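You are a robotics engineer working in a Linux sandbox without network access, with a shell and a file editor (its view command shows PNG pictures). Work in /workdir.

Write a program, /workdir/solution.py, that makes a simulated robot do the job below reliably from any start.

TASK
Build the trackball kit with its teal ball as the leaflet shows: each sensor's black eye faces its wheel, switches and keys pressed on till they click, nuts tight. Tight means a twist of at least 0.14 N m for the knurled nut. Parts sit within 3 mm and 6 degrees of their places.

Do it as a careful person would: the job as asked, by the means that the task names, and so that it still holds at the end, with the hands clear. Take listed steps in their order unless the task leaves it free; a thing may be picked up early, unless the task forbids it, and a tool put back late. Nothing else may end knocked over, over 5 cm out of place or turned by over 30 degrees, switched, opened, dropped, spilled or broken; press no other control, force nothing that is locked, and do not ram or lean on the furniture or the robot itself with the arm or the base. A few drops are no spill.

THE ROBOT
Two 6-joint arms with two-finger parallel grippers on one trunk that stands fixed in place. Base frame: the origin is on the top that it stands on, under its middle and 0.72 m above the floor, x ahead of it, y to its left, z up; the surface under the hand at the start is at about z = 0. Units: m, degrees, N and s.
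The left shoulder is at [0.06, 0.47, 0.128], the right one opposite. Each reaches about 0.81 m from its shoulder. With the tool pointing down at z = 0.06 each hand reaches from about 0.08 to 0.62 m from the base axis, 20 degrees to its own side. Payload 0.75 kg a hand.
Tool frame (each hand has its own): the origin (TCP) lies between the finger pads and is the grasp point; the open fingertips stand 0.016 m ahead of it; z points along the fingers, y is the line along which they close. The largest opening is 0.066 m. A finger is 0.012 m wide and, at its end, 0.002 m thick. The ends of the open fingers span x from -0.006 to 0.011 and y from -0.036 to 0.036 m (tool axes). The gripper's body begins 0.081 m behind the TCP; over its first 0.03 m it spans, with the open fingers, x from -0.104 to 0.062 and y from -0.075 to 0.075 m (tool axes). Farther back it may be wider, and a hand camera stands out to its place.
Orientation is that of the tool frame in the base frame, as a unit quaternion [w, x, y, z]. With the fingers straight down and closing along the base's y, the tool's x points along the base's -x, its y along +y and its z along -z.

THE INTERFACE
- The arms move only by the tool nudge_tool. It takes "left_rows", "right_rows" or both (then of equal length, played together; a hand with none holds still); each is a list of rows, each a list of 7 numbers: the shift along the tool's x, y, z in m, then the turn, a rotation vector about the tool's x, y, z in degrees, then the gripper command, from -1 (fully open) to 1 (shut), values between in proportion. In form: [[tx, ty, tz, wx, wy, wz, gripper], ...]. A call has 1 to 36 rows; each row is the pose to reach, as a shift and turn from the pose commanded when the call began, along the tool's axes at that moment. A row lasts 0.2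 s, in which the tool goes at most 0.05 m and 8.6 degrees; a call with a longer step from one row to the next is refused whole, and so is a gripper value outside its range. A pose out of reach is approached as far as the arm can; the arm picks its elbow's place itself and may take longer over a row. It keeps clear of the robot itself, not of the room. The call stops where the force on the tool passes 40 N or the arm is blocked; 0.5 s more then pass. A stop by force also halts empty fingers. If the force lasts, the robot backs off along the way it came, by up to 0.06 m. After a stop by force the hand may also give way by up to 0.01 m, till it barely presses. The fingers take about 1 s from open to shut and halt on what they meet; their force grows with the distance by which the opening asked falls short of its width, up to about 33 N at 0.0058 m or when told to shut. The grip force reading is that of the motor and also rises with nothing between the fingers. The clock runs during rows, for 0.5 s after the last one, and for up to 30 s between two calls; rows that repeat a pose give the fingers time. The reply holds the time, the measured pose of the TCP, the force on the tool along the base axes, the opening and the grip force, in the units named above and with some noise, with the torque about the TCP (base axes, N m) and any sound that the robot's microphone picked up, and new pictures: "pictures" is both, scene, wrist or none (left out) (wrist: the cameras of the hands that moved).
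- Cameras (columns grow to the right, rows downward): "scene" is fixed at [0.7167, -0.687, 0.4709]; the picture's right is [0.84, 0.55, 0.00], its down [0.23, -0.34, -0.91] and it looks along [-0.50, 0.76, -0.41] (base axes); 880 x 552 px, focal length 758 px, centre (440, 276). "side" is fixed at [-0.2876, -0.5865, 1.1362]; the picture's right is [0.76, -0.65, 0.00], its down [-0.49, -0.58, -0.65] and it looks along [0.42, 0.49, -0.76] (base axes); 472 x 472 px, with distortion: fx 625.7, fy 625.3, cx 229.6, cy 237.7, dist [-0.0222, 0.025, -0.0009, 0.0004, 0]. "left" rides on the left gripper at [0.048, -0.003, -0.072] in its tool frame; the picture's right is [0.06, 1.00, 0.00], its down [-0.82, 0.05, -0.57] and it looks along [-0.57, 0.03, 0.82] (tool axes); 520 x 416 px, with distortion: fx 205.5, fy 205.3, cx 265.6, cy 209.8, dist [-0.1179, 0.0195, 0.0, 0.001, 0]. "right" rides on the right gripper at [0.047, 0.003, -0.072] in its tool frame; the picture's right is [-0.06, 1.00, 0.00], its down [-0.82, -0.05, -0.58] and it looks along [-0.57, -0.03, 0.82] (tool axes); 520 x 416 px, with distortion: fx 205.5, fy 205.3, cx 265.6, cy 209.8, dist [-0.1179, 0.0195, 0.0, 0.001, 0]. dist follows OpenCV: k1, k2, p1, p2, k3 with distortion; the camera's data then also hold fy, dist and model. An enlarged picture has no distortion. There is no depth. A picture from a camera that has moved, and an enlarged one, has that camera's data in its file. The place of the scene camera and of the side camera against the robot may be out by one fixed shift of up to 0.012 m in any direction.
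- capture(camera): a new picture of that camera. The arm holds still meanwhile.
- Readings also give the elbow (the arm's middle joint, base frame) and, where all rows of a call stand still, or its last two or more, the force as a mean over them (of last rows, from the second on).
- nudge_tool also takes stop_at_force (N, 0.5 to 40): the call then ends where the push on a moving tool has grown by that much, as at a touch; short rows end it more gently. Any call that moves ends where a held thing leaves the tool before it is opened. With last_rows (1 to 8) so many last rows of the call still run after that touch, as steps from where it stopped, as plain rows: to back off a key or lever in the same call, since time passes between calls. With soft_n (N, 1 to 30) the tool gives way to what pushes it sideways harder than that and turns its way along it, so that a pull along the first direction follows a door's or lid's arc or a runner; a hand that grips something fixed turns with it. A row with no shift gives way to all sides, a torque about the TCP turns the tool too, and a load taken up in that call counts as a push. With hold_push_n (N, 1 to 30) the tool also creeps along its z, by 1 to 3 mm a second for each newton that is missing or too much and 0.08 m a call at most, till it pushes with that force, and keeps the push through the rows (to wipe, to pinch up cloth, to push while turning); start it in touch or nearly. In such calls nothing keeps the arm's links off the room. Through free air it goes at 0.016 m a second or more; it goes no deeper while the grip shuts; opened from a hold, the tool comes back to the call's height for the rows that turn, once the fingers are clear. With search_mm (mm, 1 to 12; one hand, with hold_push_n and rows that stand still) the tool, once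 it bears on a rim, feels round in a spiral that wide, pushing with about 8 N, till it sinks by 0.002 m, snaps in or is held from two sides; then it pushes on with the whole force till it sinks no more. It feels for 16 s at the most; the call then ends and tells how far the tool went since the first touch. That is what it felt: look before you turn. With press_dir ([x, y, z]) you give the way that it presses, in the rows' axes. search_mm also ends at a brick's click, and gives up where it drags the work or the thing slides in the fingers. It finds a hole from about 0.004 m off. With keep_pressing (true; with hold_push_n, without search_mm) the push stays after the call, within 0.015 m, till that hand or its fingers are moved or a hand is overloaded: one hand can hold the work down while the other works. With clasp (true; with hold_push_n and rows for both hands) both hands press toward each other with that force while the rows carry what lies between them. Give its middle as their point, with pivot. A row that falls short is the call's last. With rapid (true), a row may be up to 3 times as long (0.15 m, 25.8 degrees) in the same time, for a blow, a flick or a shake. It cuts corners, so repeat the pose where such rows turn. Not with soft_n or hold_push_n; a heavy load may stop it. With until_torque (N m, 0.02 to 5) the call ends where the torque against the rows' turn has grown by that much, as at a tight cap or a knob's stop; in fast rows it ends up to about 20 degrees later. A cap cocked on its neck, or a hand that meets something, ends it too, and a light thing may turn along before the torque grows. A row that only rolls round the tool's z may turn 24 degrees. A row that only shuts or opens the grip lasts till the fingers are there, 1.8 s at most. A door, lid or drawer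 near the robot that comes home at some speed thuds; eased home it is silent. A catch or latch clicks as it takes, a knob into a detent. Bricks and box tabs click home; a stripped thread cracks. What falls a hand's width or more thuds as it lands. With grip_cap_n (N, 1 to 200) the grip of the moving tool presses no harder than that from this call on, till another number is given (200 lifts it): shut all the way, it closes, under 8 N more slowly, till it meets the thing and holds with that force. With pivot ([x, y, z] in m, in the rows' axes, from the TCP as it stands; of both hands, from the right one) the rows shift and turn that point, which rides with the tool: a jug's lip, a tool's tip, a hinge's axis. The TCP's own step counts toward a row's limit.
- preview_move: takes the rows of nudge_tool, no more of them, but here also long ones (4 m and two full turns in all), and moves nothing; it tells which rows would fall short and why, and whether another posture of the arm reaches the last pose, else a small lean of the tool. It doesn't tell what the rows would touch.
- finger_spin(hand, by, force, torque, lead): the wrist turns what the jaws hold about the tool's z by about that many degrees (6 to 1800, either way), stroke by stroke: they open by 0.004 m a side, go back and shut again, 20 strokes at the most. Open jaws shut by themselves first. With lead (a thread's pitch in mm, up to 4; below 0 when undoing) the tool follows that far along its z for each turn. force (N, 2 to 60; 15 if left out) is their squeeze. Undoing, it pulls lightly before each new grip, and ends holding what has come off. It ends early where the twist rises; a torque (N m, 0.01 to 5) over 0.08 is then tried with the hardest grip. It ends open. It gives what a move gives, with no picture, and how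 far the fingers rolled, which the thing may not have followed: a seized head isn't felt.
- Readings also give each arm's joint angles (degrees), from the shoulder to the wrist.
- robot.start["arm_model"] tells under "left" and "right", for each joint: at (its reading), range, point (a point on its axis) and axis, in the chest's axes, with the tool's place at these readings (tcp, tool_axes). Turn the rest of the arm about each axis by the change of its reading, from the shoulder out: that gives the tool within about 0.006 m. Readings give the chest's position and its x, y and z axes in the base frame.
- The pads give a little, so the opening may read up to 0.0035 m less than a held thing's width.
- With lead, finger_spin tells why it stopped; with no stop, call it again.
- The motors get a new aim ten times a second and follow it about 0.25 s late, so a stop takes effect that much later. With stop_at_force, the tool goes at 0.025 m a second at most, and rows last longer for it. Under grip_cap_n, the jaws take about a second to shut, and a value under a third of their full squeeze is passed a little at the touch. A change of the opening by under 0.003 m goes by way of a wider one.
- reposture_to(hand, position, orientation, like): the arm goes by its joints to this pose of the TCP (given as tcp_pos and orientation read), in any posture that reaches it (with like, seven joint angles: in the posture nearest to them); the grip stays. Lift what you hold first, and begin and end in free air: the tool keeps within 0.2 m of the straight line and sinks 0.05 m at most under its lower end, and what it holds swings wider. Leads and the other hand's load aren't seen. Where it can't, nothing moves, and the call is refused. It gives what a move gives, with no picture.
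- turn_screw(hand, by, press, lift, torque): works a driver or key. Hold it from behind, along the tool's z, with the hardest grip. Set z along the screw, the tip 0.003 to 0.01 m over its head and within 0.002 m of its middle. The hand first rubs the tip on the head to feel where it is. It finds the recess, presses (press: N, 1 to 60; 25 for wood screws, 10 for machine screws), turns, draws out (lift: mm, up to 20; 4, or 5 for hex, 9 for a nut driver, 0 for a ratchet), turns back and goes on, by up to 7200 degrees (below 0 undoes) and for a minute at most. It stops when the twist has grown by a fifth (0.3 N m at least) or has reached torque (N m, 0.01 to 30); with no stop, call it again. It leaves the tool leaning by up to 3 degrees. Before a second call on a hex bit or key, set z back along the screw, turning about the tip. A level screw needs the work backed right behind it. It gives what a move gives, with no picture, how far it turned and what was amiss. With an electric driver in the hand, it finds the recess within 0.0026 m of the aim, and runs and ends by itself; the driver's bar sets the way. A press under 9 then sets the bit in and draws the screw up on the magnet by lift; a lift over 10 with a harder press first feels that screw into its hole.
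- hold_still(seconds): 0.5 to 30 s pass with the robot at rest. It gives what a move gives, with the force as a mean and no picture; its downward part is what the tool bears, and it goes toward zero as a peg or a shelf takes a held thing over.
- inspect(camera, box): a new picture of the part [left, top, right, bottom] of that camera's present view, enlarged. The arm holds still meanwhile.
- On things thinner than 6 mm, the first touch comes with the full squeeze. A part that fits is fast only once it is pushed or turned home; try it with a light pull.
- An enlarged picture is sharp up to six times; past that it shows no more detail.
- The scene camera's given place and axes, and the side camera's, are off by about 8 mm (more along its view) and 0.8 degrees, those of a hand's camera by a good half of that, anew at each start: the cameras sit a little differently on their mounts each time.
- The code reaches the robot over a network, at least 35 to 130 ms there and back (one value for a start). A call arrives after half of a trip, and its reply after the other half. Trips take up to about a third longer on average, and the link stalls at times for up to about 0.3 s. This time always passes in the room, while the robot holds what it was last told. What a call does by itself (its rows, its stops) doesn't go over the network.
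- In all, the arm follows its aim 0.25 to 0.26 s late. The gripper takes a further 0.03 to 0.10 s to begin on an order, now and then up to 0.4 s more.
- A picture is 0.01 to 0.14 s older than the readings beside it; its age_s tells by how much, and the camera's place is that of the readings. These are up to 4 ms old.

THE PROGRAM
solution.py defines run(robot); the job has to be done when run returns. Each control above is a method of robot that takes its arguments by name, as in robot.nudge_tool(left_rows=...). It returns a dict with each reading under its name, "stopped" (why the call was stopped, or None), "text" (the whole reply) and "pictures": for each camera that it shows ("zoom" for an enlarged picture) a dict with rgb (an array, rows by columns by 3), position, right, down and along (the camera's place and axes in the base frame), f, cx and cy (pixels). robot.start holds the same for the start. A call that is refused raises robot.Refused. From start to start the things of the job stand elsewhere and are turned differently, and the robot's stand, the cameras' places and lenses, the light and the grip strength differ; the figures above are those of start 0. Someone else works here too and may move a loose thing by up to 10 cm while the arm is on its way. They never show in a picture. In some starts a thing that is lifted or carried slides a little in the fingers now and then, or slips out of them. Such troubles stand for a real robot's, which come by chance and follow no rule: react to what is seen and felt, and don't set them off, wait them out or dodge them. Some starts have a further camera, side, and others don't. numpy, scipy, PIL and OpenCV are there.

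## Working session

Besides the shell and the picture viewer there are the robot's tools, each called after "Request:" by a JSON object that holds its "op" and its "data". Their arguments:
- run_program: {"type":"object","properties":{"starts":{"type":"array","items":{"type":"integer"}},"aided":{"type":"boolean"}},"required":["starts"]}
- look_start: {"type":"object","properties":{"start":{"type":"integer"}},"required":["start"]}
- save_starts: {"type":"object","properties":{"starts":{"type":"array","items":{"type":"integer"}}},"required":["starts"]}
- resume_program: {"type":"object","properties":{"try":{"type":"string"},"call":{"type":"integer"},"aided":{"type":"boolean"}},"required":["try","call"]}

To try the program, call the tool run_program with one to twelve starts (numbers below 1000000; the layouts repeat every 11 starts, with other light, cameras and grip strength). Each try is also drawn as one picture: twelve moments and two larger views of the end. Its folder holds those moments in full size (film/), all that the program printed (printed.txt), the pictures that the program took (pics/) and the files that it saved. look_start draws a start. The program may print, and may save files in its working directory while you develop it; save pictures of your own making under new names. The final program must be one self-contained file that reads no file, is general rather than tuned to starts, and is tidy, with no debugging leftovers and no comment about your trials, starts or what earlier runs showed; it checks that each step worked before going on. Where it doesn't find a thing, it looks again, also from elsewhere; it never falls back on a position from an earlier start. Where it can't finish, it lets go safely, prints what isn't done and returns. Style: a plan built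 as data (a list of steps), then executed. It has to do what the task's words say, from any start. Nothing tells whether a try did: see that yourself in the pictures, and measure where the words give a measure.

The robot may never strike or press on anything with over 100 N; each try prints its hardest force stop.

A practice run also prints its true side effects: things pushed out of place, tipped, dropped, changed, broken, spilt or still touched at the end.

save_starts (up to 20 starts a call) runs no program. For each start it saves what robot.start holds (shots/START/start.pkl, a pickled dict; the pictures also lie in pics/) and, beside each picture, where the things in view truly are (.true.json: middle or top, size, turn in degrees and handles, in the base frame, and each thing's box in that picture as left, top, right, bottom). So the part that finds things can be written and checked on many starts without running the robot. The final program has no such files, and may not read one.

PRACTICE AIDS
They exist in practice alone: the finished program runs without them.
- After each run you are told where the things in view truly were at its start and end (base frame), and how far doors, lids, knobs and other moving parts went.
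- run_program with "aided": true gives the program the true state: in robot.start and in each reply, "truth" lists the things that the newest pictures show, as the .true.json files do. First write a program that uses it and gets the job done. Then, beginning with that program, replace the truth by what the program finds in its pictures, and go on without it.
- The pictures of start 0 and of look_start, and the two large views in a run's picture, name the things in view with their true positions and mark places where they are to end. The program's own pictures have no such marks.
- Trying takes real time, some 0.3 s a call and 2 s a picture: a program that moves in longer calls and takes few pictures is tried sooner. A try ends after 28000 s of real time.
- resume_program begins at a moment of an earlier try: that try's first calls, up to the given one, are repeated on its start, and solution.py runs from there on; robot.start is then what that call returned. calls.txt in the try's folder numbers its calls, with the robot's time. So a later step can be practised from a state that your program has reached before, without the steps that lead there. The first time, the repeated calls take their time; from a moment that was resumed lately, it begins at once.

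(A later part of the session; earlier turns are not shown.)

```bash
cd /workdir; cat src/g_finding.py src/h_scout.py
```

```text
# ---------------------------------------------------------------- recognising things

TABLE_TONE = np.float32([0, 0.085, 0.26])
ANY_HUE, ANY = (-90, 270), (-9, 9)
GLARE = ((84, 125), (0.12, 0.75), (0.1, 9))  # warm paints in the sun, where red and green run into the camera's limit
PAINTS = {  # ranges of hue, of vividness, and of lightness against the table; gloss makes a paint pale
    "red": [((0, 46), (0.38, 9), ANY), ((-15, 30), (0.22, 9), (0.1, 9))],
    "orange": [((50, 70), (0.62, 9), ANY), ((70, 84), (0.5, 9), (0, 9)), GLARE],
    "yellow": [((73, 100), (0.5, 9), ANY), GLARE],
    "green": [((120, 191), (0.17, 9), ANY)],
    "teal": [((185, 217), (0.25, 9), ANY)],
    "blue": [((212, 255), (0.25, 9), ANY)],
    "cork": [((52, 69), (0.34, 0.66), (-0.2, 9))],
    "tan": [((52, 88), (0.18, 0.7), ANY), GLARE],
    "wood": [((30, 72), (0.2, 0.7), ANY), GLARE],
    "walnut": [((-90, 65), ANY, (-9, 0.1)), (ANY_HUE, (0, 0.25), ANY)],
    "steel": [(ANY_HUE, (0, 0.33), ANY)],
    "black": [(ANY_HUE, (0, 0.25), (-9, -0.3))],
    "white": [(ANY_HUE, (0, 0.25), (-0.3, 9))],
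}
SHARPNESS = {"faint": 0.016, "busy": 0.025, "sharp": 0.036}
FLAT_PAINTS = ("slate", "wood", "walnut")  # of broad faces that other things may lie on


@dataclass(eq=False)
class Thing:
    kind: Kind
    pose: np.ndarray
    likeness: float = 0.0  # by edges and paints
    quality: float = 0.0  # by edges alone

    @property
    def shape(self):
        return self.kind.shape.at(self.pose)

    @property
    def middle(self):
        return carry(self.pose, self.kind.middle)


def disc(radius):
    return cv2.getStructuringElement(cv2.MORPH_ELLIPSE, (2 * radius + 1, 2 * radius + 1))


@functools.lru_cache(maxsize=1)
def colours(photo, table_tone):
    """Hue, vividness and lightness, with the colour cast taken out by the table's known tone."""
    light, a, b = cv2.split(cv2.GaussianBlur(tones(photo), (0, 0), 0.8) + (TABLE_TONE - np.float32(table_tone)))
    return (np.degrees(np.arctan2(b, a)) + 90) % 360 - 90, np.hypot(a, b), light


def paint_mask(view, paint):
    """Where the picture has that paint, or edges of that sharpness in any colour."""
    if paint in SHARPNESS:
        detail = ((tones(view.photo) - cv2.GaussianBlur(tones(view.photo), (0, 0), 1.3)) ** 2).sum(2)
        return cv2.GaussianBlur(detail, (0, 0), 1.2) > SHARPNESS[paint] ** 2
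    values = colours(view.photo, tuple(view.arm.table_tone))
    return np.any([np.all([(low <= value) & (value < high) for value, (low, high) in zip(values, ranges)], axis=0)
                   for ranges in PAINTS[paint]], axis=0)


def paint_agreement(view, shape, blockers):
    """The share of the shape's paints that the picture has in the right places."""
    outline = view.project(shape.corners())
    pixels = np.stack(np.meshgrid(*np.linspace(outline.min(0), outline.max(0), 40).T), -1).reshape(-1, 2)
    pixels = pixels[view.shows(pixels)]
    _, which = (shape + blockers + view.fingers).first_hit(view.eye, view.rays(pixels))
    shares, weights = [0.9], [0.01]
    for paint in {solid[3] for solid in shape.solids} & set(PAINTS):
        own = np.isin(which, [k for k, solid in enumerate(shape.solids) if solid[3] == paint])
        if own.any():
            shares.append(paint_mask(view, paint)[tuple(np.int32(pixels[own]).T[::-1])].mean())
            weights.append(np.sqrt(own.sum()))
    return float(np.average(shares, weights=weights))


def judge(view, kind, fit, blockers, odds=1.0):
    agreement = paint_agreement(view, kind.shape.at(fit.pose), blockers) if fit.samples > 30 else 0.0
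    return Thing(kind, fit.pose, odds * fit.all_round * agreement, fit.quality)


def level_under(spot, shape):
    """The height of the broad face, or else of the table, that lies under a spot."""
    return max([0.0] + [corners[:, 2].max() for corners, normals, limits, paint in shape.solids if paint in FLAT_PAINTS
                        and (normals @ np.r_[spot[:2], corners[:, 2].mean()] < limits).all()])


def recognise(view, kind, spot, reach, blockers):
    """The thing that lies within reach of the spot in the way that edges and paints speak for most."""
    scale = view.focal / length(spot - view.eye)
    cell = int(np.clip(kind.radius * scale / 20, 3, 8))
    level, things = level_under(spot, blockers), []
    for rest in kind.rests:
        period = 360 / kind.fold if abs(rest[2, 2]) > 0.999 else 360
        guesses = []
        for yaw in np.arange(0, period, min(10, period / 3)):
            pose = shift(z=level) @ spin(z=yaw) @ rest
            middle = carry(pose, kind.middle)
            pose = shift(*(view.on_level(view.project(spot), middle[2]) - middle)) @ pose
            guesses.append(slide(view, kind.shape, pose, reach * scale, cell=cell))
        for _, pose in sorted(guesses, key=lambda guess: -guess[0])[:4]:
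            fit = refine([(view, kind.shape, blockers)], pose, spread(10, 10, 5, 1, 1, 10),
                         blurs=(1.3 * cell, 3, 1.6, 1.1))
            in_sight = fit.samples / (len(edge_samples(view, kind.shape.at(fit.pose), Shape())[0]) + 1)
            odds = min(1.0, 1.6 * in_sight) * (1.0 if rest is kind.rests[0] else 0.8)
            things.append(judge(view, kind, fit, blockers, odds))
    return max(things, key=lambda thing: thing.likeness)


# ---------------------------------------------------------------- what is known of the table

MAP_CORNER, MAP_SIZE = np.array([-150, -750]), (1000, 1500)  # maps have a cell for each millimetre
TRUNK = rod(50, 0, 45, "fixed") + rod(30, 0, 115, "fixed") + prism(span(-140, 20, -20, 20), 0, 400, "fixed")
ARM_FOOT = rod(112, 0, 40, "fixed") + rod(75, 0, 170, "fixed")
WINDOWSILL = prism(span(682, 840, -740, 740), 170, 205, "fixed")


def cells(points):
    return np.clip(np.round(points[..., :2] - MAP_CORNER), 0, np.array(MAP_SIZE) - 1).astype(np.int32)


def silhouette(view, solids):
    mask = np.zeros(view.size[::-1], np.uint8)
    for corners, *_ in solids:
        if carry(inverse(view.camera), corners)[:, 2].min() > 1:
            cv2.fillConvexPoly(mask, cv2.convexHull(np.int32(np.round(view.project(corners)))), 1)
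    return mask


def unexplained(views, paint, known):
    """A map of where the views have a paint that the known solids do not account for."""
    chart = np.zeros(MAP_SIZE[::-1], np.uint8)
    for view in views:
        flat = silhouette(view, [solid for solid in known.solids if solid[3] in FLAT_PAINTS])
        others = silhouette(view, [solid for solid in (known + view.fingers).solids if solid[3] not in FLAT_PAINTS])
        covered = cv2.dilate(others | (flat - cv2.erode(flat, disc(16))), disc(7))
        corners = np.float32([[0, 0], [1, 0], [1, 1], [0, 1]] * view.size)
        warp = cv2.getPerspectiveTransform(corners, np.float32(view.on_level(corners, 12)[:, :2] - MAP_CORNER))
        mask = np.uint8(paint_mask(view, paint) & (covered == 0))
        chart |= cv2.warpPerspective(mask, warp, MAP_SIZE, flags=cv2.INTER_NEAREST)
    return chart


def patches(chart, gap):
    """The middle and radius of each patch of a map, gaps up to twice gap being bridged."""
    outlines, _ = cv2.findContours(cv2.dilate(chart, disc(gap)), cv2.RETR_LIST, cv2.CHAIN_APPROX_SIMPLE)
    circles = [cv2.minEnclosingCircle(outline) for outline in outlines if cv2.contourArea(outline, True) < 0]
    return [(np.r_[middle + MAP_CORNER, 12], radius - gap) for middle, radius in circles]


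class Bench:
    """The kit as far as it is built, the loose things, and the heights of all that is unknown."""

    def __init__(self, arms):
        self.fixtures = TRUNK + WINDOWSILL + join(ARM_FOOT.at(shift(*arm.links.shoulder[:2])) for arm in arms)
        self.base = None
        self.kit = BASE
        self.loose = []
        self.lost = []  # things to look for near their last places
        self.mistakes = []  # sightings that a closer look did not bear out
        self.clutter = np.zeros(MAP_SIZE[::-1], np.float32)

    def shape(self, without=None):
        kit = Shape() if self.base is None else self.kit.at(self.base)
        things = join(thing.shape for thing in self.loose if thing is not without)
        return (self.fixtures + kit + things).only_solids()

    def around(self, spot, without=None):
        """The solids near a spot."""
        return Shape((), [solid for solid in self.shape(without).solids if solid[3] != "fixed"
                          and length(np.clip(spot, solid[0].min(0), solid[0].max(0)) - spot) < 70])

    def discard(self, thing):
        if thing in self.loose:
            self.loose.remove(thing)
            self.lost.append(thing)
            self.mistakes.append(thing)

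    def refuted(self, thing):
        return sum(other.kind is thing.kind and length(other.middle - thing.middle) < 12 for other in self.mistakes) > 1

    def chart_clutter(self, views):
        """Take what the views leave unexplained for heaps, the higher the broader they are."""
        busy = cv2.morphologyEx(unexplained(views, "sharp", self.shape()), cv2.MORPH_CLOSE, disc(3))
        _, labels, stats, _ = cv2.connectedComponentsWithStats(busy)
        busy[(stats[:, cv2.CC_STAT_AREA] < 150)[labels]] = 0
        heaps = cv2.morphologyEx(busy, cv2.MORPH_CLOSE, disc(25))
        self.clutter = heaps * np.minimum(22 + 2 * cv2.distanceTransform(heaps, cv2.DIST_L2, 3), 300)


# ---------------------------------------------------------------- looking over the table

LANE_X, LANE_Z = 300.0, 200.0
STATIONS = {"left": (470, 335, 200, 70), "right": (-420, -275, -130)}
VANTAGES = ((0, 0), (50, -60), (-50, 40))  # successive sweeps are shifted ahead and outward by these
CALIBRATION_VIEWS = ((-90, 120, 0), (-45, 190, 12), (0, 100, 15), (45, 170, -8), (90, 110, 8), (135, 130, 0))
NEARBY = 160.0
RECOGNISED, SURE = 0.25, 0.36  # the least likeness of a find, and of one that ends the search


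def on_table(spot):
    return 0 < spot[0] < 680 and abs(spot[1]) < 570


class Scout:
    """Finds things with the hand cameras, from a lane high above the table."""

    def __init__(self, arms, bench):
        self.arms, self.bench = arms, bench
        self.views, self.near = [], None
        self.vantages = itertools.cycle(VANTAGES)

    def station(self, arm, y, x=LANE_X):
        """The pose over the lane at y that is nearest to x."""
        poses = [shift(place, y, LANE_Z) @ spin(z=90 * arm.sign) @ DOWN
                 for place in np.linspace(np.clip(x, LANE_X - 100, LANE_X + 100), LANE_X, 6)]
        return next((pose for pose in poses if arm.leeway(pose) > 10), poses[-1])

    def enter_lane(self, arm, y, x=LANE_X):
        target = self.station(arm, y, x)
        if np.abs(twist_between(arm.pose, target) / spread(25, 25, 25, 10, 10, 10)).max() > 1:
            rise = max(0.0, 140 - arm.pose[2, 3])
            arm.move(*([shift(z=rise) @ arm.pose] if rise else []), target)

    def make_way(self, for_arm=None):
        for arm in self.arms:
            if arm is not for_arm:
                self.enter_lane(arm, STATIONS[arm.side][0])

    def sweep(self, near=None):
        """Take pictures of the whole table or the part near a spot, from other places than the last time."""
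        self.views, self.near, (ahead, outward) = [], near, next(self.vantages)
        for arm in self.arms:
            views = []
            for y in np.add(STATIONS[arm.side], arm.sign * outward):
                if near is None or abs(y - near[1]) < NEARBY:
                    self.make_way(arm)
                    arm.grip = -1.0
                    self.enter_lane(arm, y, LANE_X + ahead)
                    views += [arm.snap([left, 0, left + 250, 200]) for left in (30, 250)]
            if near is None:
                arm.table_tone = np.median([tones(view.photo)[:330:4, ::4].copy() for view in views], axis=(0, 1, 2))
            self.views += views

    def close_ups(self, leads):
        """An enlarged picture for each lead of a spot and its radius."""
        pictures = {}
        for index in sorted(range(len(leads)), key=lambda k: leads[k][0][1]):
            spot, radius = leads[index][:2]
            arm = self.arms[0 if spot[1] > 0 else 1]
            self.make_way(arm)
            self.enter_lane(arm, spot[1] + arm.sign * 35, spot[0])
            pictures[index] = arm.look(spot, radius + 20)
        return [pictures[index] for index in range(len(leads))]

    def search(self, wanted, cue=None):
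        """Sightings of the wanted kinds, the best first, from leads in the last sweep by their paints or the cue."""
        views, known = [view.arm.framed(view) for view in self.views], self.bench.shape()
        leads = []
        for paint in sorted({cue or kind.cue for kind in wanted}):
            for spot, radius in patches(unexplained(views, paint, known), 22 if paint == "blue" else 3):
                kinds = [kind for kind in dict.fromkeys(wanted)
                         if paint == (cue or kind.cue) and 0.3 * kind.radius < radius < 1.3 * kind.radius + 15]
                if kinds and on_table(spot) and (self.near is None or length((spot - self.near)[:2]) < NEARBY):
                    leads.append((spot, max(radius, *(kind.radius for kind in kinds)), kinds, radius))
        sightings = []
        for view, (spot, _, kinds, radius) in sorted(zip(self.close_ups(leads), leads), key=lambda x: -x[1][1]):
            near = [thing.shape for thing in sightings if length(thing.middle - spot) < 70]
            blockers = self.bench.around(spot) + join(near).only_solids()
            found = [recognise(view, kind, spot, 10 + abs(kind.radius - radius), blockers) for kind in kinds]
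            NOTE("lead", spot, radius, [(t.kind.name, t.likeness, t.pose) for t in found], view.call)
            thing = max(found, key=lambda thing: thing.likeness)
            if thing.likeness > RECOGNISED and on_table(thing.middle) and not self.bench.refuted(thing):
                sink = thing.shape.corners()[:, 2].min() - level_under(thing.middle, blockers)
                ray = thing.middle - view.eye
                thing.pose = shift(*-sink * ray / ray[2]) @ thing.pose
                sightings.append(thing)
        return sorted(sightings, key=lambda thing: -thing.likeness)

    def accept(self, sightings, wanted, least):
        for thing in sorted(sightings, key=lambda thing: -thing.likeness):
            twin = any(other.kind is thing.kind and length(other.middle - thing.middle) < thing.kind.radius
                       for other in self.bench.loose)
            if thing.likeness > least and thing.kind in self.missing(wanted) and not twin:
                self.bench.loose.append(thing)

    def missing(self, wanted):
        wanted = list(wanted)
        for thing in self.bench.loose:
            if thing.kind in wanted:
                wanted.remove(thing.kind)
        return wanted

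    def take_stock(self, wanted):
        """Find the wanted kinds anew in the last sweep, beginning with those on the rack."""
        self.bench.loose = []
        for rack in self.search([RACKS])[:1]:
            racked = [Thing(kind, rack.pose @ place) for kind, place in RACKED if kind in wanted]
            self.bench.loose.append(rack)
            for thing, view in zip(racked, self.close_ups([(thing.middle, thing.kind.radius) for thing in racked])):
                blockers = rack.shape.only_solids()
                fit = track(view, thing.kind.shape, thing.pose, spread(3, 3, 2, 1, 1, 2), blockers)
                thing = judge(view, thing.kind, fit, blockers)
                NOTE("racked", thing.kind.name, thing.likeness)
                self.bench.loose += [thing] * (thing.likeness > RECOGNISED)
        self.add_missing(wanted)
        self.bench.chart_clutter([view.arm.framed(view) for view in self.views])

    def add_missing(self, wanted):
        """Look for what is missing by its paint, then by its edges; a doubtful find will do for the first kind only."""
        sightings = self.search([kind for kind in self.missing(wanted) if kind.cue in PAINTS])
        self.accept(sightings, wanted, SURE)
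        for cue in ("busy", "faint"):
            sightings += self.search(self.missing(wanted), cue)
            self.accept(sightings, wanted, SURE)
        self.accept(sightings, wanted[:1], RECOGNISED)

    def locate(self, wanted):
        """See to it that the first of the wanted kinds is known: look where things were lost, then everywhere."""
        while self.bench.lost:
            thing = self.bench.lost.pop()
            self.sweep(thing.middle)
            self.add_missing([kind for kind in wanted if kind is thing.kind])
        if self.missing(wanted[:1]):
            self.follow_base()
            self.sweep()
            self.take_stock(wanted)
            NOTE('loose',[(t.kind.name,t.likeness,t.pose) for t in self.bench.loose])

    def find_base(self):
        self.bench.base = None
        for _ in range(2):
            self.sweep()
            for thing in self.search([BASES]):
                self.bench.base = levelled(thing.pose)
                return
        raise Setback("the base was not found")

    def follow_base(self):
        """Find the kit, as far as it is built, in the neighbourhood of its last place."""
        kind = Kind("kit", self.bench.kit, "blue")
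        for reach in (130, 20):
            spot = carry(self.bench.base, kind.middle)
            [view] = self.close_ups([(spot, kind.radius + reach)])
            thing = recognise(view, kind, spot, reach, Shape())
            NOTE("info", "follow", thing.likeness, twist_between(self.bench.base, thing.pose))
            if thing.likeness > RECOGNISED:
                self.bench.base = levelled(thing.pose)

    def calibrate(self):
        """Learn each camera's place from the fingers, and each arm's offsets from views of the base."""
        for arm in self.arms:
            self.enter_lane(arm, arm.sign * 400)
        for arm in self.arms:
            views = []
            for opening in (6, 30, FULL_OPENING):
                arm.set_opening(opening)
                views.append(arm.snap([170, 120, 370, 280]))
            NOTE("mount", set_mount(arm, views))
        self.find_base()
        views = []
        for arm in self.arms:
            self.make_way(arm)
            spot = carry(self.bench.base, [0, -25, 20])
            outward = spot - arm.links.shoulder
            bearing = spin(z=np.degrees(np.arctan2(outward[1], outward[0])))
            for roll, distance, lean in CALIBRATION_VIEWS:
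                for extra in range(0, 40, 5):
                    target = (shift(*spot) @ bearing @ spin(y=-lean - extra) @ spin(z=arm.sign * roll) @ DOWN
                              @ shift(-25, 0, -distance))
                    if arm.leeway(target) > 8:
                        arm.move(target)
                        views.append(arm.look(spot, 95))
                        break
        for deviation in (spread(20, 20, 10, 3, 3, 4), spread(4, 4, 4, 1, 1, 1)):
            placed = [view.arm.framed(view) for view in views]
            fits = [track(view, BASE, self.bench.base, deviation) for view in placed]
            fits = [refine([(view, BASE, Shape())], fit.pose, spread(20, 20, 20, 5, 5, 5), blurs=(1.6, 1.1))
                    for view, fit in zip(placed, fits)]
            sightings = [(view, fit) for view, fit in zip(placed, fits) if fit.quality > 0.45]
            if any(sum(view.arm is arm for view, _ in sightings) < 2 for arm in self.arms):
                raise Setback("the base was not seen well enough to calibrate the arms")
            self.bench.base = adjust_arms(self.arms, sightings, self.bench.base)
            NOTE("calib", [fit.quality for fit in fits], self.bench.base, [(a.offsets, a.stand, a.mount, a.table_tone) for a in self.arms], [twist_between(self.bench.base, v.arm.framed(v).camera @ inverse(v.camera) @ f.pose) for v, f in sightings], [v.call for v in views])
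```

```bash
cd /workdir; cat src/i_routes.py; cat dev/rec.py
```

```text
# ---------------------------------------------------------------- choosing holds and routes

GAPS = (2.5, 4.5, 7.0)  # room beside a thing that the fingers may open to
RELAY_COST = 9.0  # of setting a thing down to take it anew, in the units of a hold's cost
RELAY_SPOTS = ((190, 0), (250, 60), (250, -60), (330, 200), (330, -200))


def fill(shape, counts):
    """Points throughout a shape whose solids have eight corners."""
    u, v, w = (part.ravel() for part in np.meshgrid(*(np.linspace(0, 1, count) for count in counts)))
    face = np.array([u * v, (1 - u) * v, (1 - u) * (1 - v), u * (1 - v)])
    return np.vstack([np.vstack([face * (1 - w), face * w]).T @ corners for corners, *_ in shape.solids])


HAND_POINTS = fill(join(prism(span(*extent[:4]), *extent[4:], "robot") for extent in (
    (-27, 31, -64, 64, -81, -44), (-17, 17, -75, 75, -110, -81), (35, 62, -22, 22, -95, -70),
    (-104, -30, -22, 22, -150, -95), (-35, 35, -35, 35, -230, -110))), (6, 11, 3))


class Relief:
    """The height of everything on the table: exactly, for the fingers, and padded, for the rest of the hand."""

    def __init__(self, shape, clutter, padding=8):
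        self.exact = np.zeros_like(clutter)
        for corners, *_ in sorted(shape.solids, key=lambda solid: solid[0][:, 2].max()):
            cv2.fillConvexPoly(self.exact, cv2.convexHull(cells(corners)), float(corners[:, 2].max()))
        self.padded = cv2.dilate(self.exact, disc(padding)) + 6
        self.clutter = clutter

    @staticmethod
    def headroom(heights, poses, points):
        """For each pose, the least height of the points over the map."""
        placings = (carry(pose, points) for pose in poses)
        return np.array([(placed[:, 2] - heights.T[tuple(cells(placed).T)]).min() for placed in placings])

    def room(self, tools, width):
        """For each tool pose: the widest free gap beside a thing of that width, and a cost for what is near."""
        gaps, cost = np.zeros(len(tools)), 12.0 * (self.headroom(self.clutter, tools, HAND_POINTS) < 15)
        free = np.flatnonzero(self.headroom(self.padded, tools, HAND_POINTS) > 0)
        for gap in GAPS:
            points = fill(Shape((), finger_shape(width + 2 * gap).solids[::4]), (5, 3, 7))
            points = np.vstack([points, fill(Shape((), finger_shape(width + 2 * gap).solids[1::4]), (7, 4, 4))])
            free = free[self.headroom(self.exact, tools[free], points) > 1]
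            gaps[free] = gap
            cost[free] += 4.0 * (self.headroom(self.clutter, tools[free], points) < 0)
        return gaps, np.where(gaps > 0, cost + 0.15 * (GAPS[-1] - gaps) ** 2, np.inf)


@dataclass
class Stay:
    """A thing at one pose. For each arm and hold: the cost, the best symmetry, and the gap that is free."""
    pose: np.ndarray
    where: str
    cost: np.ndarray
    symmetry: np.ndarray
    gap: np.ndarray


def assess(arms, relief, kind, pose, where, steepest=50.0, lean_cost=1.0):
    tools = pose @ kind.symmetries[:, None] @ kind.grips
    lean = np.degrees(np.arccos(np.clip(-tools[..., 2, 2], -1, 1)))
    cost, gaps = np.full((len(arms), *lean.shape), np.inf), np.zeros(lean.shape)
    upright = (lean < steepest) & (np.abs(tools[..., 2, 1]) < 0.3)
    for arm, own in zip(arms, cost):
        if upright.any():
            leeway = np.minimum(arm.leeway(tools[upright]), arm.leeway(shift(z=45) @ tools[upright]))
            twist = np.abs(arm.angles_for(tools[upright])[:, [3, 5]]) @ [0.5, 0.25]
            own[upright] = np.where(leeway > 3, 40 / (np.abs(leeway) + 4) + twist, np.inf)
    for width in np.unique(kind.widths):
        chosen = np.isfinite(cost).any(0) & (kind.widths == width)
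        gaps[chosen], crowding = relief.room(tools[chosen], width)
        cost[:, chosen] += crowding + lean_cost * (lean[chosen] / 15) ** 1.3
    best = cost.argmin(1)
    return Stay(pose, where, cost.min(1), best, gaps[best, np.arange(len(kind.grips))])


@dataclass
class Route:
    """How to take a thing and where to put it: on its "seat" or, to take it anew, in a "slot" or on the "table"."""
    arm: Arm
    grip: np.ndarray
    width: float
    gaps: tuple
    target: np.ndarray
    end: str
    cost: float


def free_spots(relief, kind, wishes):
    """For each wished place on the table, a roomy one near it."""
    space = cv2.distanceTransform(np.uint8(relief.exact + relief.clutter == 0), cv2.DIST_L2, 3)
    places = np.argwhere(space > kind.radius + 12)
    roominess = np.minimum(space[tuple(places.T)], kind.radius + 55)
    places = places[:, ::-1] + MAP_CORNER
    return sorted({tuple(places[(np.linalg.norm(places - wish, axis=1) - 2 * roominess).argmin()]) for wish in wishes})


def table_stays(arms, bench, thing):
    """The thing set down in every steady way on some free places; a leaning hand would topple a standing sensor."""
    kind, relief, stays = thing.kind, Relief(bench.shape(without=thing), bench.clutter, padding=15), []
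    for spot, rest in itertools.product(free_spots(relief, kind, RELAY_SPOTS), kind.steady_rests):
        upright = rest[2, 2] > 0.999
        steepest = 20 if upright and kind is SENSORS else 50
        stays += [assess(arms, relief, kind, shift(*spot) @ spin(z=yaw) @ rest, "table", steepest)
                  for yaw in np.arange(0, 360 / kind.fold if upright else 360, 30)]
    return stays


def kit_stay(arms, bench, thing, step, end, turn=0):
    seat = bench.base @ shift(z=step.drop) @ step.seat @ spin(z=turn)
    relief = Relief(bench.shape(without=thing) + thing.kind.shape.at(seat), bench.clutter)
    return assess(arms, relief, thing.kind, seat, end, step.steepest, lean_cost=6.0)


def plan_route(arms, bench, thing, step):
    """The first leg of the cheapest way to the step's seat, with the thing put down between if need be."""
    kind = thing.kind
    raised = shift(z=max(0.0, 0.5 - thing.shape.corners()[:, 2].min())) @ thing.pose
    here = assess(arms, Relief(bench.shape(), bench.clutter), kind, raised, "start")
    goal = kit_stay(arms, bench, thing, step, "seat")
    stays, onward = [goal], goal.cost[None]
    if (here.cost + goal.cost).min() > RELAY_COST + 5:
        stays += table_stays(arms, bench, thing)
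        stays += [kit_stay(arms, bench, thing, later, "slot", turn)
                  for later in PLAN[PLAN.index(step):] if later.kind is SENSORS for turn in (0, 180)]
        costs = np.array([stay.cost for stay in stays[1:]])
        for _ in range(4):
            remaining = RELAY_COST + (costs + onward.min(0)).min((1, 2), keepdims=True)
            onward = np.concatenate([goal.cost[None], costs + remaining])
    total = here.cost + onward
    index, *hold = np.unravel_index(total.argmin(), total.shape)
    hold, there = tuple(hold), stays[index]
    first, second = kind.symmetries[here.symmetry[hold]], kind.symmetries[there.symmetry[hold]]
    return Route(arms[hold[0]], first @ kind.grips[hold[1]], kind.widths[hold[1]], (here.gap[hold], there.gap[hold]),
                 there.pose @ second @ inverse(first), there.where, total.min())


import pickle, time, traceback
class Recorder:
    def __init__(s,robot): s._r=robot; s.start=robot.start; s.Refused=robot.Refused; s.log=[]; s.notes=[]
    def __getattr__(s,name):
        def call(**kw):
            r=getattr(s._r,name)(**kw)
            s.log.append((name,kw,{k:(v if k!='pictures' else {c:{a:b for a,b in p.items() if a!='rgb'} for c,p in v.items()}) for k,v in r.items()}))
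            return r
        return call
    def note(s,*a): s.notes.append((len(s.log),)+a)
def NOTE(*a): REC.note(*a)
_vi=View.__init__
def _vinit(s,*a): _vi(s,*a);s.call=len(REC.log)-1
View.__init__=_vinit
_run=run
def run(robot):
    global REC
    REC=Recorder(robot);t0=time.process_time()
    try: _run(REC)
    except Exception: print(traceback.format_exc()[-250:])
    finally:
        st={k:(v if k!='pictures' else {c:{a:b for a,b in p.items() if a!='rgb'} for c,p in v.items()}) for k,v in robot.start.items()}
        import resource;REC.note('cpu',round(time.process_time()-t0),resource.getrusage(0).ru_maxrss//1024)
        pickle.dump((st,REC.log,REC.notes),open('log.pkl','wb'))
```

```bash
cd /workdir; cat src/j_builder.py
```

```text
# ---------------------------------------------------------------- building

CONFIRMED, PLAIN = 0.42, 0.6  # the least quality of a fit at close range, and of one that needs no paint
ATTEMPTS = 5
NUT_WIDTH = 20.0
STROKE = 130.0  # a nut is turned from this angle of the wrist on one side to the same on the other
TIGHT_TWIST, AMPLE_TWIST = 0.19, 0.27  # N m; a tight nut takes 0.14, the rest allows for the reading's noise


@dataclass
class Load:
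    """A thing in the fingers, with its pose in the tool's frame."""
    thing: Thing
    route: Route
    in_hand: np.ndarray
    width: float
    quality: float = 0.75

    def tool_for(self, pose):
        return pose @ inverse(self.in_hand)


class Builder:
    def __init__(self, robot):
        self.robot = robot
        self.arms = [Arm(robot, side) for side in ("left", "right")]
        self.bench = Bench(self.arms)
        self.scout = Scout(self.arms, self.bench)
        self.arm, self.load = self.arms[0], None
        self.remaining = list(PLAN)
        self.seat = None  # of the present step's part, once it sits there

    def travel(self, target):
        """Rise, cross over everything on the way, and come down on the target."""
        arm, start = self.arm, self.arm.pose
        self.scout.make_way(arm)
        relief = Relief(self.bench.shape(), self.bench.clutter)
        heights = np.maximum(np.maximum(relief.padded, relief.clutter), 35)
        points = np.vstack([HAND_POINTS, fill(finger_shape(arm.width), (3, 2, 3))])
        if self.load:
            points = np.vstack([points, carry(self.load.in_hand, self.load.thing.kind.shape.corners())])
        inward = [shift(np.clip(LANE_X - pose[0, 3], -80, 100)) @ pose for pose in (start, target)]
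        ways = []
        for way in ([], inward[:1], inward[1:], inward):
            way = [start, *way, target]
            poses = np.vstack([arm.links.between(a, b, np.linspace(0, 1, 20)) for a, b in itertools.pairwise(way)])
            level = (poses[:, 2, 3] - relief.headroom(heights, poses, points)).max() + 12
            if all(arm.leeway(pose) > 0 for pose in way[1:-1]):
                ways.append((level + 25 * len(way), min(level, LANE_Z), way))
        _, level, way = min(ways, key=lambda option: option[0])
        way = [shift(z=max(0.0, level - pose[2, 3])) @ pose for pose in way]
        arm.move(*way, target)

    def measure(self, thing, deviation, afresh=False):
        """Bring the thing's pose up to date from a close look; give how far it changed."""
        kind, before = thing.kind, thing.pose
        view = self.arm.look(thing.middle, kind.radius + 2.5 * deviation[0] + 3)
        blockers = self.bench.around(thing.middle, without=thing)
        found = judge(view, kind, track(view, kind.shape, thing.pose, deviation, blockers), blockers)
        if afresh:
            other = recognise(view, kind, thing.middle, 20, blockers)
            found = other if other.likeness > found.likeness + 0.05 else found
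        NOTE("measure", kind.name, found.likeness, found.pose, twist_between(before, found.pose), found.quality)
        if found.quality < (CONFIRMED if found.likeness > 0.7 * RECOGNISED else PLAIN):
            self.bench.discard(thing)
            raise Setback(f"the {kind.name} is not where it was seen")
        thing.pose = found.pose
        return np.linalg.norm(carry(thing.pose, kind.hull) - carry(before, kind.hull), axis=1).max()

    def hover(self, thing, route, height):
        """The route's hold on the thing, raised until the fingertips are that high above it."""
        tool = thing.pose @ route.grip
        return shift(z=thing.shape.corners()[:, 2].max() + height - carry(tool, TIPS)[2]) @ tool

    def approach(self, step):
        """Bring a hand over the handiest part for the step; give the part and its route."""
        self.scout.locate([later.kind for later in self.remaining])
        for _ in range(3):
            things = [thing for thing in self.bench.loose if thing.kind is step.kind]
            if not things:
                raise Setback(f"no {step.kind.name} was found")
            astray = [thing for thing in things if length((thing.pose - self.bench.base @ step.seat)[:3, 3]) < 25]
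            options = [(thing, plan_route(self.arms, self.bench, thing, step)) for thing in astray or things]
            thing, route = min(options, key=lambda option: option[1].cost)
            if not np.isfinite(route.cost):
                self.bench.discard(thing)
                raise Setback(f"no hand can get hold of the {step.kind.name}")
            NOTE("route", step.name, route.arm.side, route.cost, route.width, route.gaps, route.end=="seat", route.grip, route.target)
            self.arm = route.arm
            self.arm.set_opening(route.width + 2 * route.gaps[0])
            self.travel(self.hover(thing, route, 25 + 0.6 * thing.kind.radius))
            if self.measure(thing, spread(6, 6, 3, 1, 1, 5), afresh=True) < 12:
                return thing, route
        raise Setback(f"the {step.kind.name} does not stay in one place")

    def pick(self, thing, route):
        arm = self.arm
        arm.move(self.hover(thing, route, 8))
        self.measure(thing, spread(2, 2, 2, 0.7, 0.7, 2))
        arm.lower(shift(z=3) @ thing.pose @ route.grip)
        self.measure(thing, spread(1.5, 1.5, 1, 0.5, 0.5, 2))
        arm.lower(thing.pose @ route.grip)
        NOTE("grasp", twist_between(thing.pose @ route.grip, arm.pose), inverse(arm.pose) @ thing.pose)
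        arm.relax()
        arm.set_opening(0)
        NOTE("shut", arm.width, route.width, arm.reply[arm.side + "_gripper_force"])
        if not -5 < arm.width - route.width < 2.5:
            raise Setback(f"the fingers did not close on the {thing.kind.name}")
        self.load = Load(thing, route, inverse(route.grip), arm.width)
        self.bench.loose.remove(thing)
        arm.move(shift(z=18) @ arm.pose, pace=5)
        arm.heard = ""
        self.check_hold()
        if thing.kind.axle and self.drags_forks():
            self.sink(thing.pose)
            self.let_go()
            raise Setback(f"the fingers caught a fork beside the {thing.kind.name}")

    def drags_forks(self):
        self.measure_load()
        pose = self.arm.pose @ self.load.in_hand
        sight = self.arm.look(pose[:3, 3], 30), IDLER_FORKS, self.load.thing.kind.shape.at(pose).only_solids()
        NOTE("info", "forks", 100 * refine([sight], pose, spread(1, 1, 1, 5, 5, 2)).quality)
        return refine([sight], pose, spread(1, 1, 1, 5, 5, 2)).quality > CONFIRMED + 0.05

    def holds_load(self):
        return self.arm.width > self.load.width - 4

    def check_hold(self):
        if not self.holds_load():
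            raise Setback(f"the {self.load.thing.kind.name} slipped out of the fingers")

    def measure_load(self):
        """Bring the pose in the hand up to date."""
        self.check_hold()
        arm, load, kind = self.arm, self.load, self.load.thing.kind
        view = arm.look(carry(arm.pose @ load.in_hand, kind.middle), kind.radius + 8)
        view = view.placed(arm.mount, finger_shape(arm.width).only_solids())
        fit = track(view, kind.shape, load.in_hand, spread(1.5, 0.7, 1.2, 3, 4, 2), level=False)
        if fit.quality < load.quality - 0.08:
            pivot = shift(PAD, 0, FINGERTIP - 3)
            guesses = [pivot @ spin(y=swing) @ inverse(pivot) @ load.in_hand for swing in range(-36, 37, 9)]
            fits = [track(view, kind.shape, guess, spread(4, 0.7, 3, 3, 5, 2), level=False) for guess in guesses]
            fit = max([fit] + [other for other in fits if other.quality > fit.quality + 0.06], key=lambda f: f.quality)
        NOTE("load", kind.name, fit.quality, arm.pose @ fit.pose, twist_between(inverse(load.route.grip), fit.pose))
        if fit.quality < CONFIRMED:
            raise Setback(f"the {kind.name} is not seen well in the fingers")
        load.in_hand, load.quality = fit.pose, fit.quality

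    def measure_kit(self, spot, kit_pose, deviation, blockers=None):
        """The kit's pose as this hand sees it from here, best known near the spot."""
        arm = self.arm
        view = arm.look(spot, max(60, self.remaining[0].kind.radius + 20))
        blockers = blockers or self.load.thing.kind.shape.at(arm.pose @ self.load.in_hand)
        centre = frame(kit_pose, spot)
        fit = track(view, self.bench.kit.at(inverse(centre) @ kit_pose), centre, deviation, blockers.only_solids())
        NOTE("kit", fit.quality, fit.pose @ inverse(centre) @ kit_pose, twist_between(centre, fit.pose), len(PLAN) - len(self.remaining))
        if fit.quality < CONFIRMED:
            raise Setback("the base is not where it was seen")
        return fit.pose @ inverse(centre) @ kit_pose

    def sink(self, target, firmest=2.0, beyond=3.0):
        """Lower the load until it rests on something, at most a little beyond the target."""
        arm, tool, push = self.arm, self.load.tool_for(target), 0.0
        while push <= firmest and (left := arm.pose[2, 3] - tool[2, 3]) > -beyond and self.holds_load():
            sunk = arm.steer(tool, min(2.5, left + beyond + 1), self.load.in_hand[:3, 3], push=push, free=False)
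            push = push + 2 if sunk < 0.8 else max(push - 2, 0) if sunk > 3.5 else push
            NOTE("sink", push, twist_between(target, arm.pose @ self.load.in_hand))

    def let_go(self):
        arm, load = self.arm, self.load
        arm.relax(keep=0.6 if self.latched() else -0.3)
        load.thing.pose, self.load = arm.pose @ load.in_hand, None
        self.bench.loose.append(load.thing)
        arm.set_opening(load.route.width + 2 * load.route.gaps[1])
        arm.move(self.hover(load.thing, load.route, 8), pace=6)

    def set_down(self, target):
        self.travel(self.load.tool_for(shift(z=20) @ target))
        self.check_hold()
        self.arm.move(self.load.tool_for(shift(z=9) @ target))
        self.sink(target)
        self.let_go()

    def insert(self, step, seat):
        """Line the load up over its seat by sight and lower it in; give the kit's pose as seen from here."""
        arm, load, kit_pose = self.arm, self.load, self.bench.base
        self.travel(load.tool_for(shift(z=step.entry + 25) @ kit_pose @ seat))
        self.measure_load()
        kit_pose = self.measure_kit((kit_pose @ seat)[:3, 3], kit_pose, spread(3, 3, 1.5, 0.5, 0.5, 1.5))
        for _ in range(4):
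            arm.move(load.tool_for(shift(z=step.entry + 14) @ kit_pose @ seat))
            arm.lower(load.tool_for(shift(z=step.entry + 6) @ kit_pose @ seat), load.in_hand[:3, 3])
            self.measure_load()
            kit_pose = self.measure_kit((kit_pose @ seat)[:3, 3], kit_pose, spread(1, 1, 1, 0.4, 0.4, 0.7))
            target = shift(z=step.drop) @ kit_pose @ seat
            if step.kind is BALLS:
                arm.lower(load.tool_for(target))
                return kit_pose
            self.sink(target, firmest=4, beyond=1.3)
            if not self.holds_load():
                return kit_pose
            self.measure_load()
            left = arm.pose[2, 3] - load.tool_for(target)[2, 3]
            NOTE("info", "left", left, arm.heard)
            if step.finish == "click" and left < step.entry - 2.5:
                self.press(load.tool_for(target), load.in_hand[:3, 3])
                left = arm.pose[2, 3] - load.tool_for(target)[2, 3]
            if left < 2.5 or self.latched():
                return kit_pose
            arm.move(shift(z=step.entry + 5 - left) @ arm.pose, pace=5)
        raise Setback(f"the {step.name} does not go in")

    def latched(self):
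        return self.arm.heard.rfind("snap") > self.arm.heard.rfind("pop")

    def press(self, tool, point):
        """Press down with a point of the tool, ever harder until a click is heard, and once more after that."""
        for force in (7, 10, 14):
            home = self.latched()
            self.arm.steer(tool, 2.0, point, push=force, free=False)
            NOTE("press", force, shift(*(self.arm.pose - tool)[:3, 3]), self.arm.reply["text"])
            if home:
                break

    def press_on_top(self, thing):
        """Press a thing that is no longer held with the tips of the shut fingers."""
        arm, opening = self.arm, self.arm.width
        top = np.r_[thing.middle[:2], thing.shape.corners()[:, 2].max()]
        tool = shift(*(top - carry(arm.pose, TIPS))) @ arm.pose
        arm.set_opening(0)
        arm.lower(shift(z=1.5) @ tool)
        self.press(tool, TIPS)
        arm.move(shift(z=8) @ tool, pace=5)
        arm.set_opening(opening)

    def round_nut(self, nut):
        """The hand upright over the nut, with its present roll and the fingertips low on the knurl."""
        arm = self.arm
        angles = arm.angles_for(shift(*nut.pose[:3, 3]) @ DOWN @ shift(z=-FINGERTIP - 3))
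        return arm.pose_at(np.r_[angles[:5], arm.angles[5]])

    def wrench(self, friction):
        """Turn the held nut on by degrees, until it resists amply or the fingers slip; give the greatest twist."""
        arm, start, twists = self.arm, self.arm.pose, [0.0]
        while (len(twists) < 12 and max(twists) < AMPLE_TWIST and arm.width > NUT_WIDTH - 2
               and length((arm.pose - start)[:2, 3]) < 2):
            twists.append(arm.inch() - friction)
        NOTE("info", "wrench", 100 * friction, 100 * np.array(twists), "w", arm.width, (arm.pose - start)[:3, 3])
        return max(twists)

    def tighten(self, nut):
        """Screw the nut down in strokes, each lined up by sight, until it has resisted amply or twice enough."""
        arm = self.arm
        arm.set_opening(NUT_WIDTH + 14)
        self.travel(shift(z=22) @ self.round_nut(nut))
        friction = np.mean([arm.inch() for _ in range(5)][1:])
        self.measure(nut, spread(3, 3, 2, 0.5, 0.5, 5))
        arm.lower(self.round_nut(nut))
        arm.roll_freely(STROKE)
        twists = [0.0]
        for _ in range(24):
            self.measure(nut, spread(2, 2, 1.5, 0.5, 0.5, 5))
            arm.drive([self.round_nut(nut)], rest=True)
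            arm.set_opening(0)
            NOTE("info", "stroke", carry(inverse(arm.pose), nut.pose[:3, 3]), "w", arm.width)
            if abs(arm.width - NUT_WIDTH) > 2:
                raise Setback("the fingers did not close on the nut")
            arm.drive([arm.pose], push=2, free=False)
            resisted = arm.roll(np.degrees(arm.angles[5]) + STROKE, pace=11, until_torque=0.1)["stopped"]
            NOTE("info", "to", np.degrees(arm.angles[5]), carry(inverse(arm.pose), nut.pose[:3, 3]), "w", arm.width)
            twists.append(self.wrench(friction) if resisted else 0.0)
            arm.relax()
            arm.set_opening(NUT_WIDTH + 14)
            arm.drive([self.round_nut(nut)], rest=True)
            arm.roll_freely(STROKE)
            if twists[-1] > AMPLE_TWIST or sorted(twists)[-2] > TIGHT_TWIST:
                arm.move(shift(z=20) @ arm.pose, pace=6)
                return
        raise Setback("the nut does not get tight")

    def faces_away(self, sensor):
        view, blockers = self.arm.look(sensor.middle, 25), self.bench.around(sensor.middle, without=sensor)
        right, wrong = (paint_agreement(view, SENSOR.at(sensor.pose @ spin(z=turn)), blockers) for turn in (0, 180))
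        return wrong > right + 0.1

    def check_seat(self, thing, step, seat, kit_pose):
        thing.pose = kit_pose @ seat
        self.arm.move(shift(z=10 + 0.4 * thing.kind.radius) @ self.arm.pose)
        kit_pose = self.measure_kit(thing.pose[:3, 3], kit_pose, spread(2, 2, 1, 0.4, 0.4, 2), thing.shape)
        self.bench.base = levelled(kit_pose)
        thing.pose = kit_pose @ seat
        self.measure(thing, spread(2, 2, 1, 3, 3, 3))
        error = twist_between(seat, inverse(kit_pose) @ thing.pose)
        NOTE("seated", step.name, error)
        offsets = carry(thing.pose, thing.kind.hull) - carry(kit_pose @ seat, thing.kind.hull)
        if offsets[:, 2].max() > step.slack or length(offsets.mean(0)[:2]) > 4:
            raise Setback(f"the {step.name} does not sit in its place")
        if step.kind is SENSORS and self.faces_away(thing):
            thing.pose = thing.pose @ spin(z=180)
            raise Setback(f"the {step.name} faces away from its wheel")
        if step.finish == "click" and not self.latched():
            raise Setback(f"the {step.name} has not clicked home")

    def place(self, step):
        """Bring a part to the step's seat; give the seat as the part came to be turned in it."""
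        for _ in range(5):
            thing, route = self.approach(step)
            self.pick(thing, route)
            if route.end == "table":
                self.measure_load()
                self.set_down(route.target)
                continue
            seat = shift(z=-step.drop) @ inverse(self.bench.base) @ route.target
            kit_pose = self.insert(step, seat)
            self.let_go()
            if route.end == "seat":
                if step.finish == "click" and not self.latched():
                    self.press_on_top(thing)
                self.check_seat(thing, step, seat, kit_pose)
                self.bench.loose.remove(thing)
                return seat
        raise Setback(f"the {step.name} could not be turned the right way")

    def carry_out(self, step):
        seat = self.seat = self.place(step) if self.seat is None else self.seat
        if step.finish == "tighten":
            nut, seat = Thing(step.kind, self.bench.base @ seat), shift(z=-THREAD) @ seat
            self.tighten(nut)
            dragged = shift(*(nut.pose - self.bench.base @ seat)[:2, 3]) @ self.bench.base
            self.check_seat(nut, step, seat, dragged)
        self.bench.kit += step.kind.shape.at(seat)
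        self.seat = None

    def recover(self):
        """Get the hand clear, see where the kit stands, and set any load down on a free place of the table."""
        arm = self.arm
        if self.load:
            arm.set_opening(0)
            self.load.width = arm.width
            if arm.width < 1:
                self.bench.lost.append(Thing(self.load.thing.kind, arm.pose))
                self.load = None
        else:
            arm.set_opening(arm.width + 8)
        arm.move(shift(z=np.clip(130 - arm.pose[2, 3], 0, 30)) @ arm.pose, pace=6)
        if self.bench.base is not None:
            self.scout.follow_base()
        if self.load:
            thing = self.load.thing
            [spot] = free_spots(Relief(self.bench.shape(), self.bench.clutter), thing.kind, [thing.middle[:2]])
            self.set_down(shift(*(spot - thing.middle[:2]), -thing.shape.corners()[:, 2].min()) @ thing.pose)

    def attempt(self, action):
        try:
            action()
        except (Setback, self.robot.Refused) as setback:
            print(f"setback: {setback}")
            NOTE("setback", str(setback))
            return False
        return True

    def persist(self, action):
        """Try an action until it works, a few times at most, with the hands cleared after each failure."""
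        for _ in range(ATTEMPTS):
            if self.attempt(action):
                return True
            if not any(self.attempt(self.recover) for _ in range(3)):
                break
        return False

    def survey(self):
        self.scout.calibrate()
        self.scout.take_stock([step.kind for step in self.remaining])
        NOTE('loose',[(t.kind.name,t.likeness,t.pose) for t in self.bench.loose]); cv2.imwrite('clutter.png',np.uint8(np.clip(self.bench.clutter*2,0,255)))

    def build(self):
        """Carry out the plan's steps in their order; give those that are left undone."""
        if self.persist(self.survey):
            while self.remaining and self.persist(lambda: self.carry_out(self.remaining[0])):
                self.remaining.pop(0)
        self.attempt(self.scout.make_way)
        return self.remaining


def run(robot):
    undone = Builder(robot).build()
    print("not done: " + ", ".join(step.name for step in undone) if undone else "the trackball is built")
```

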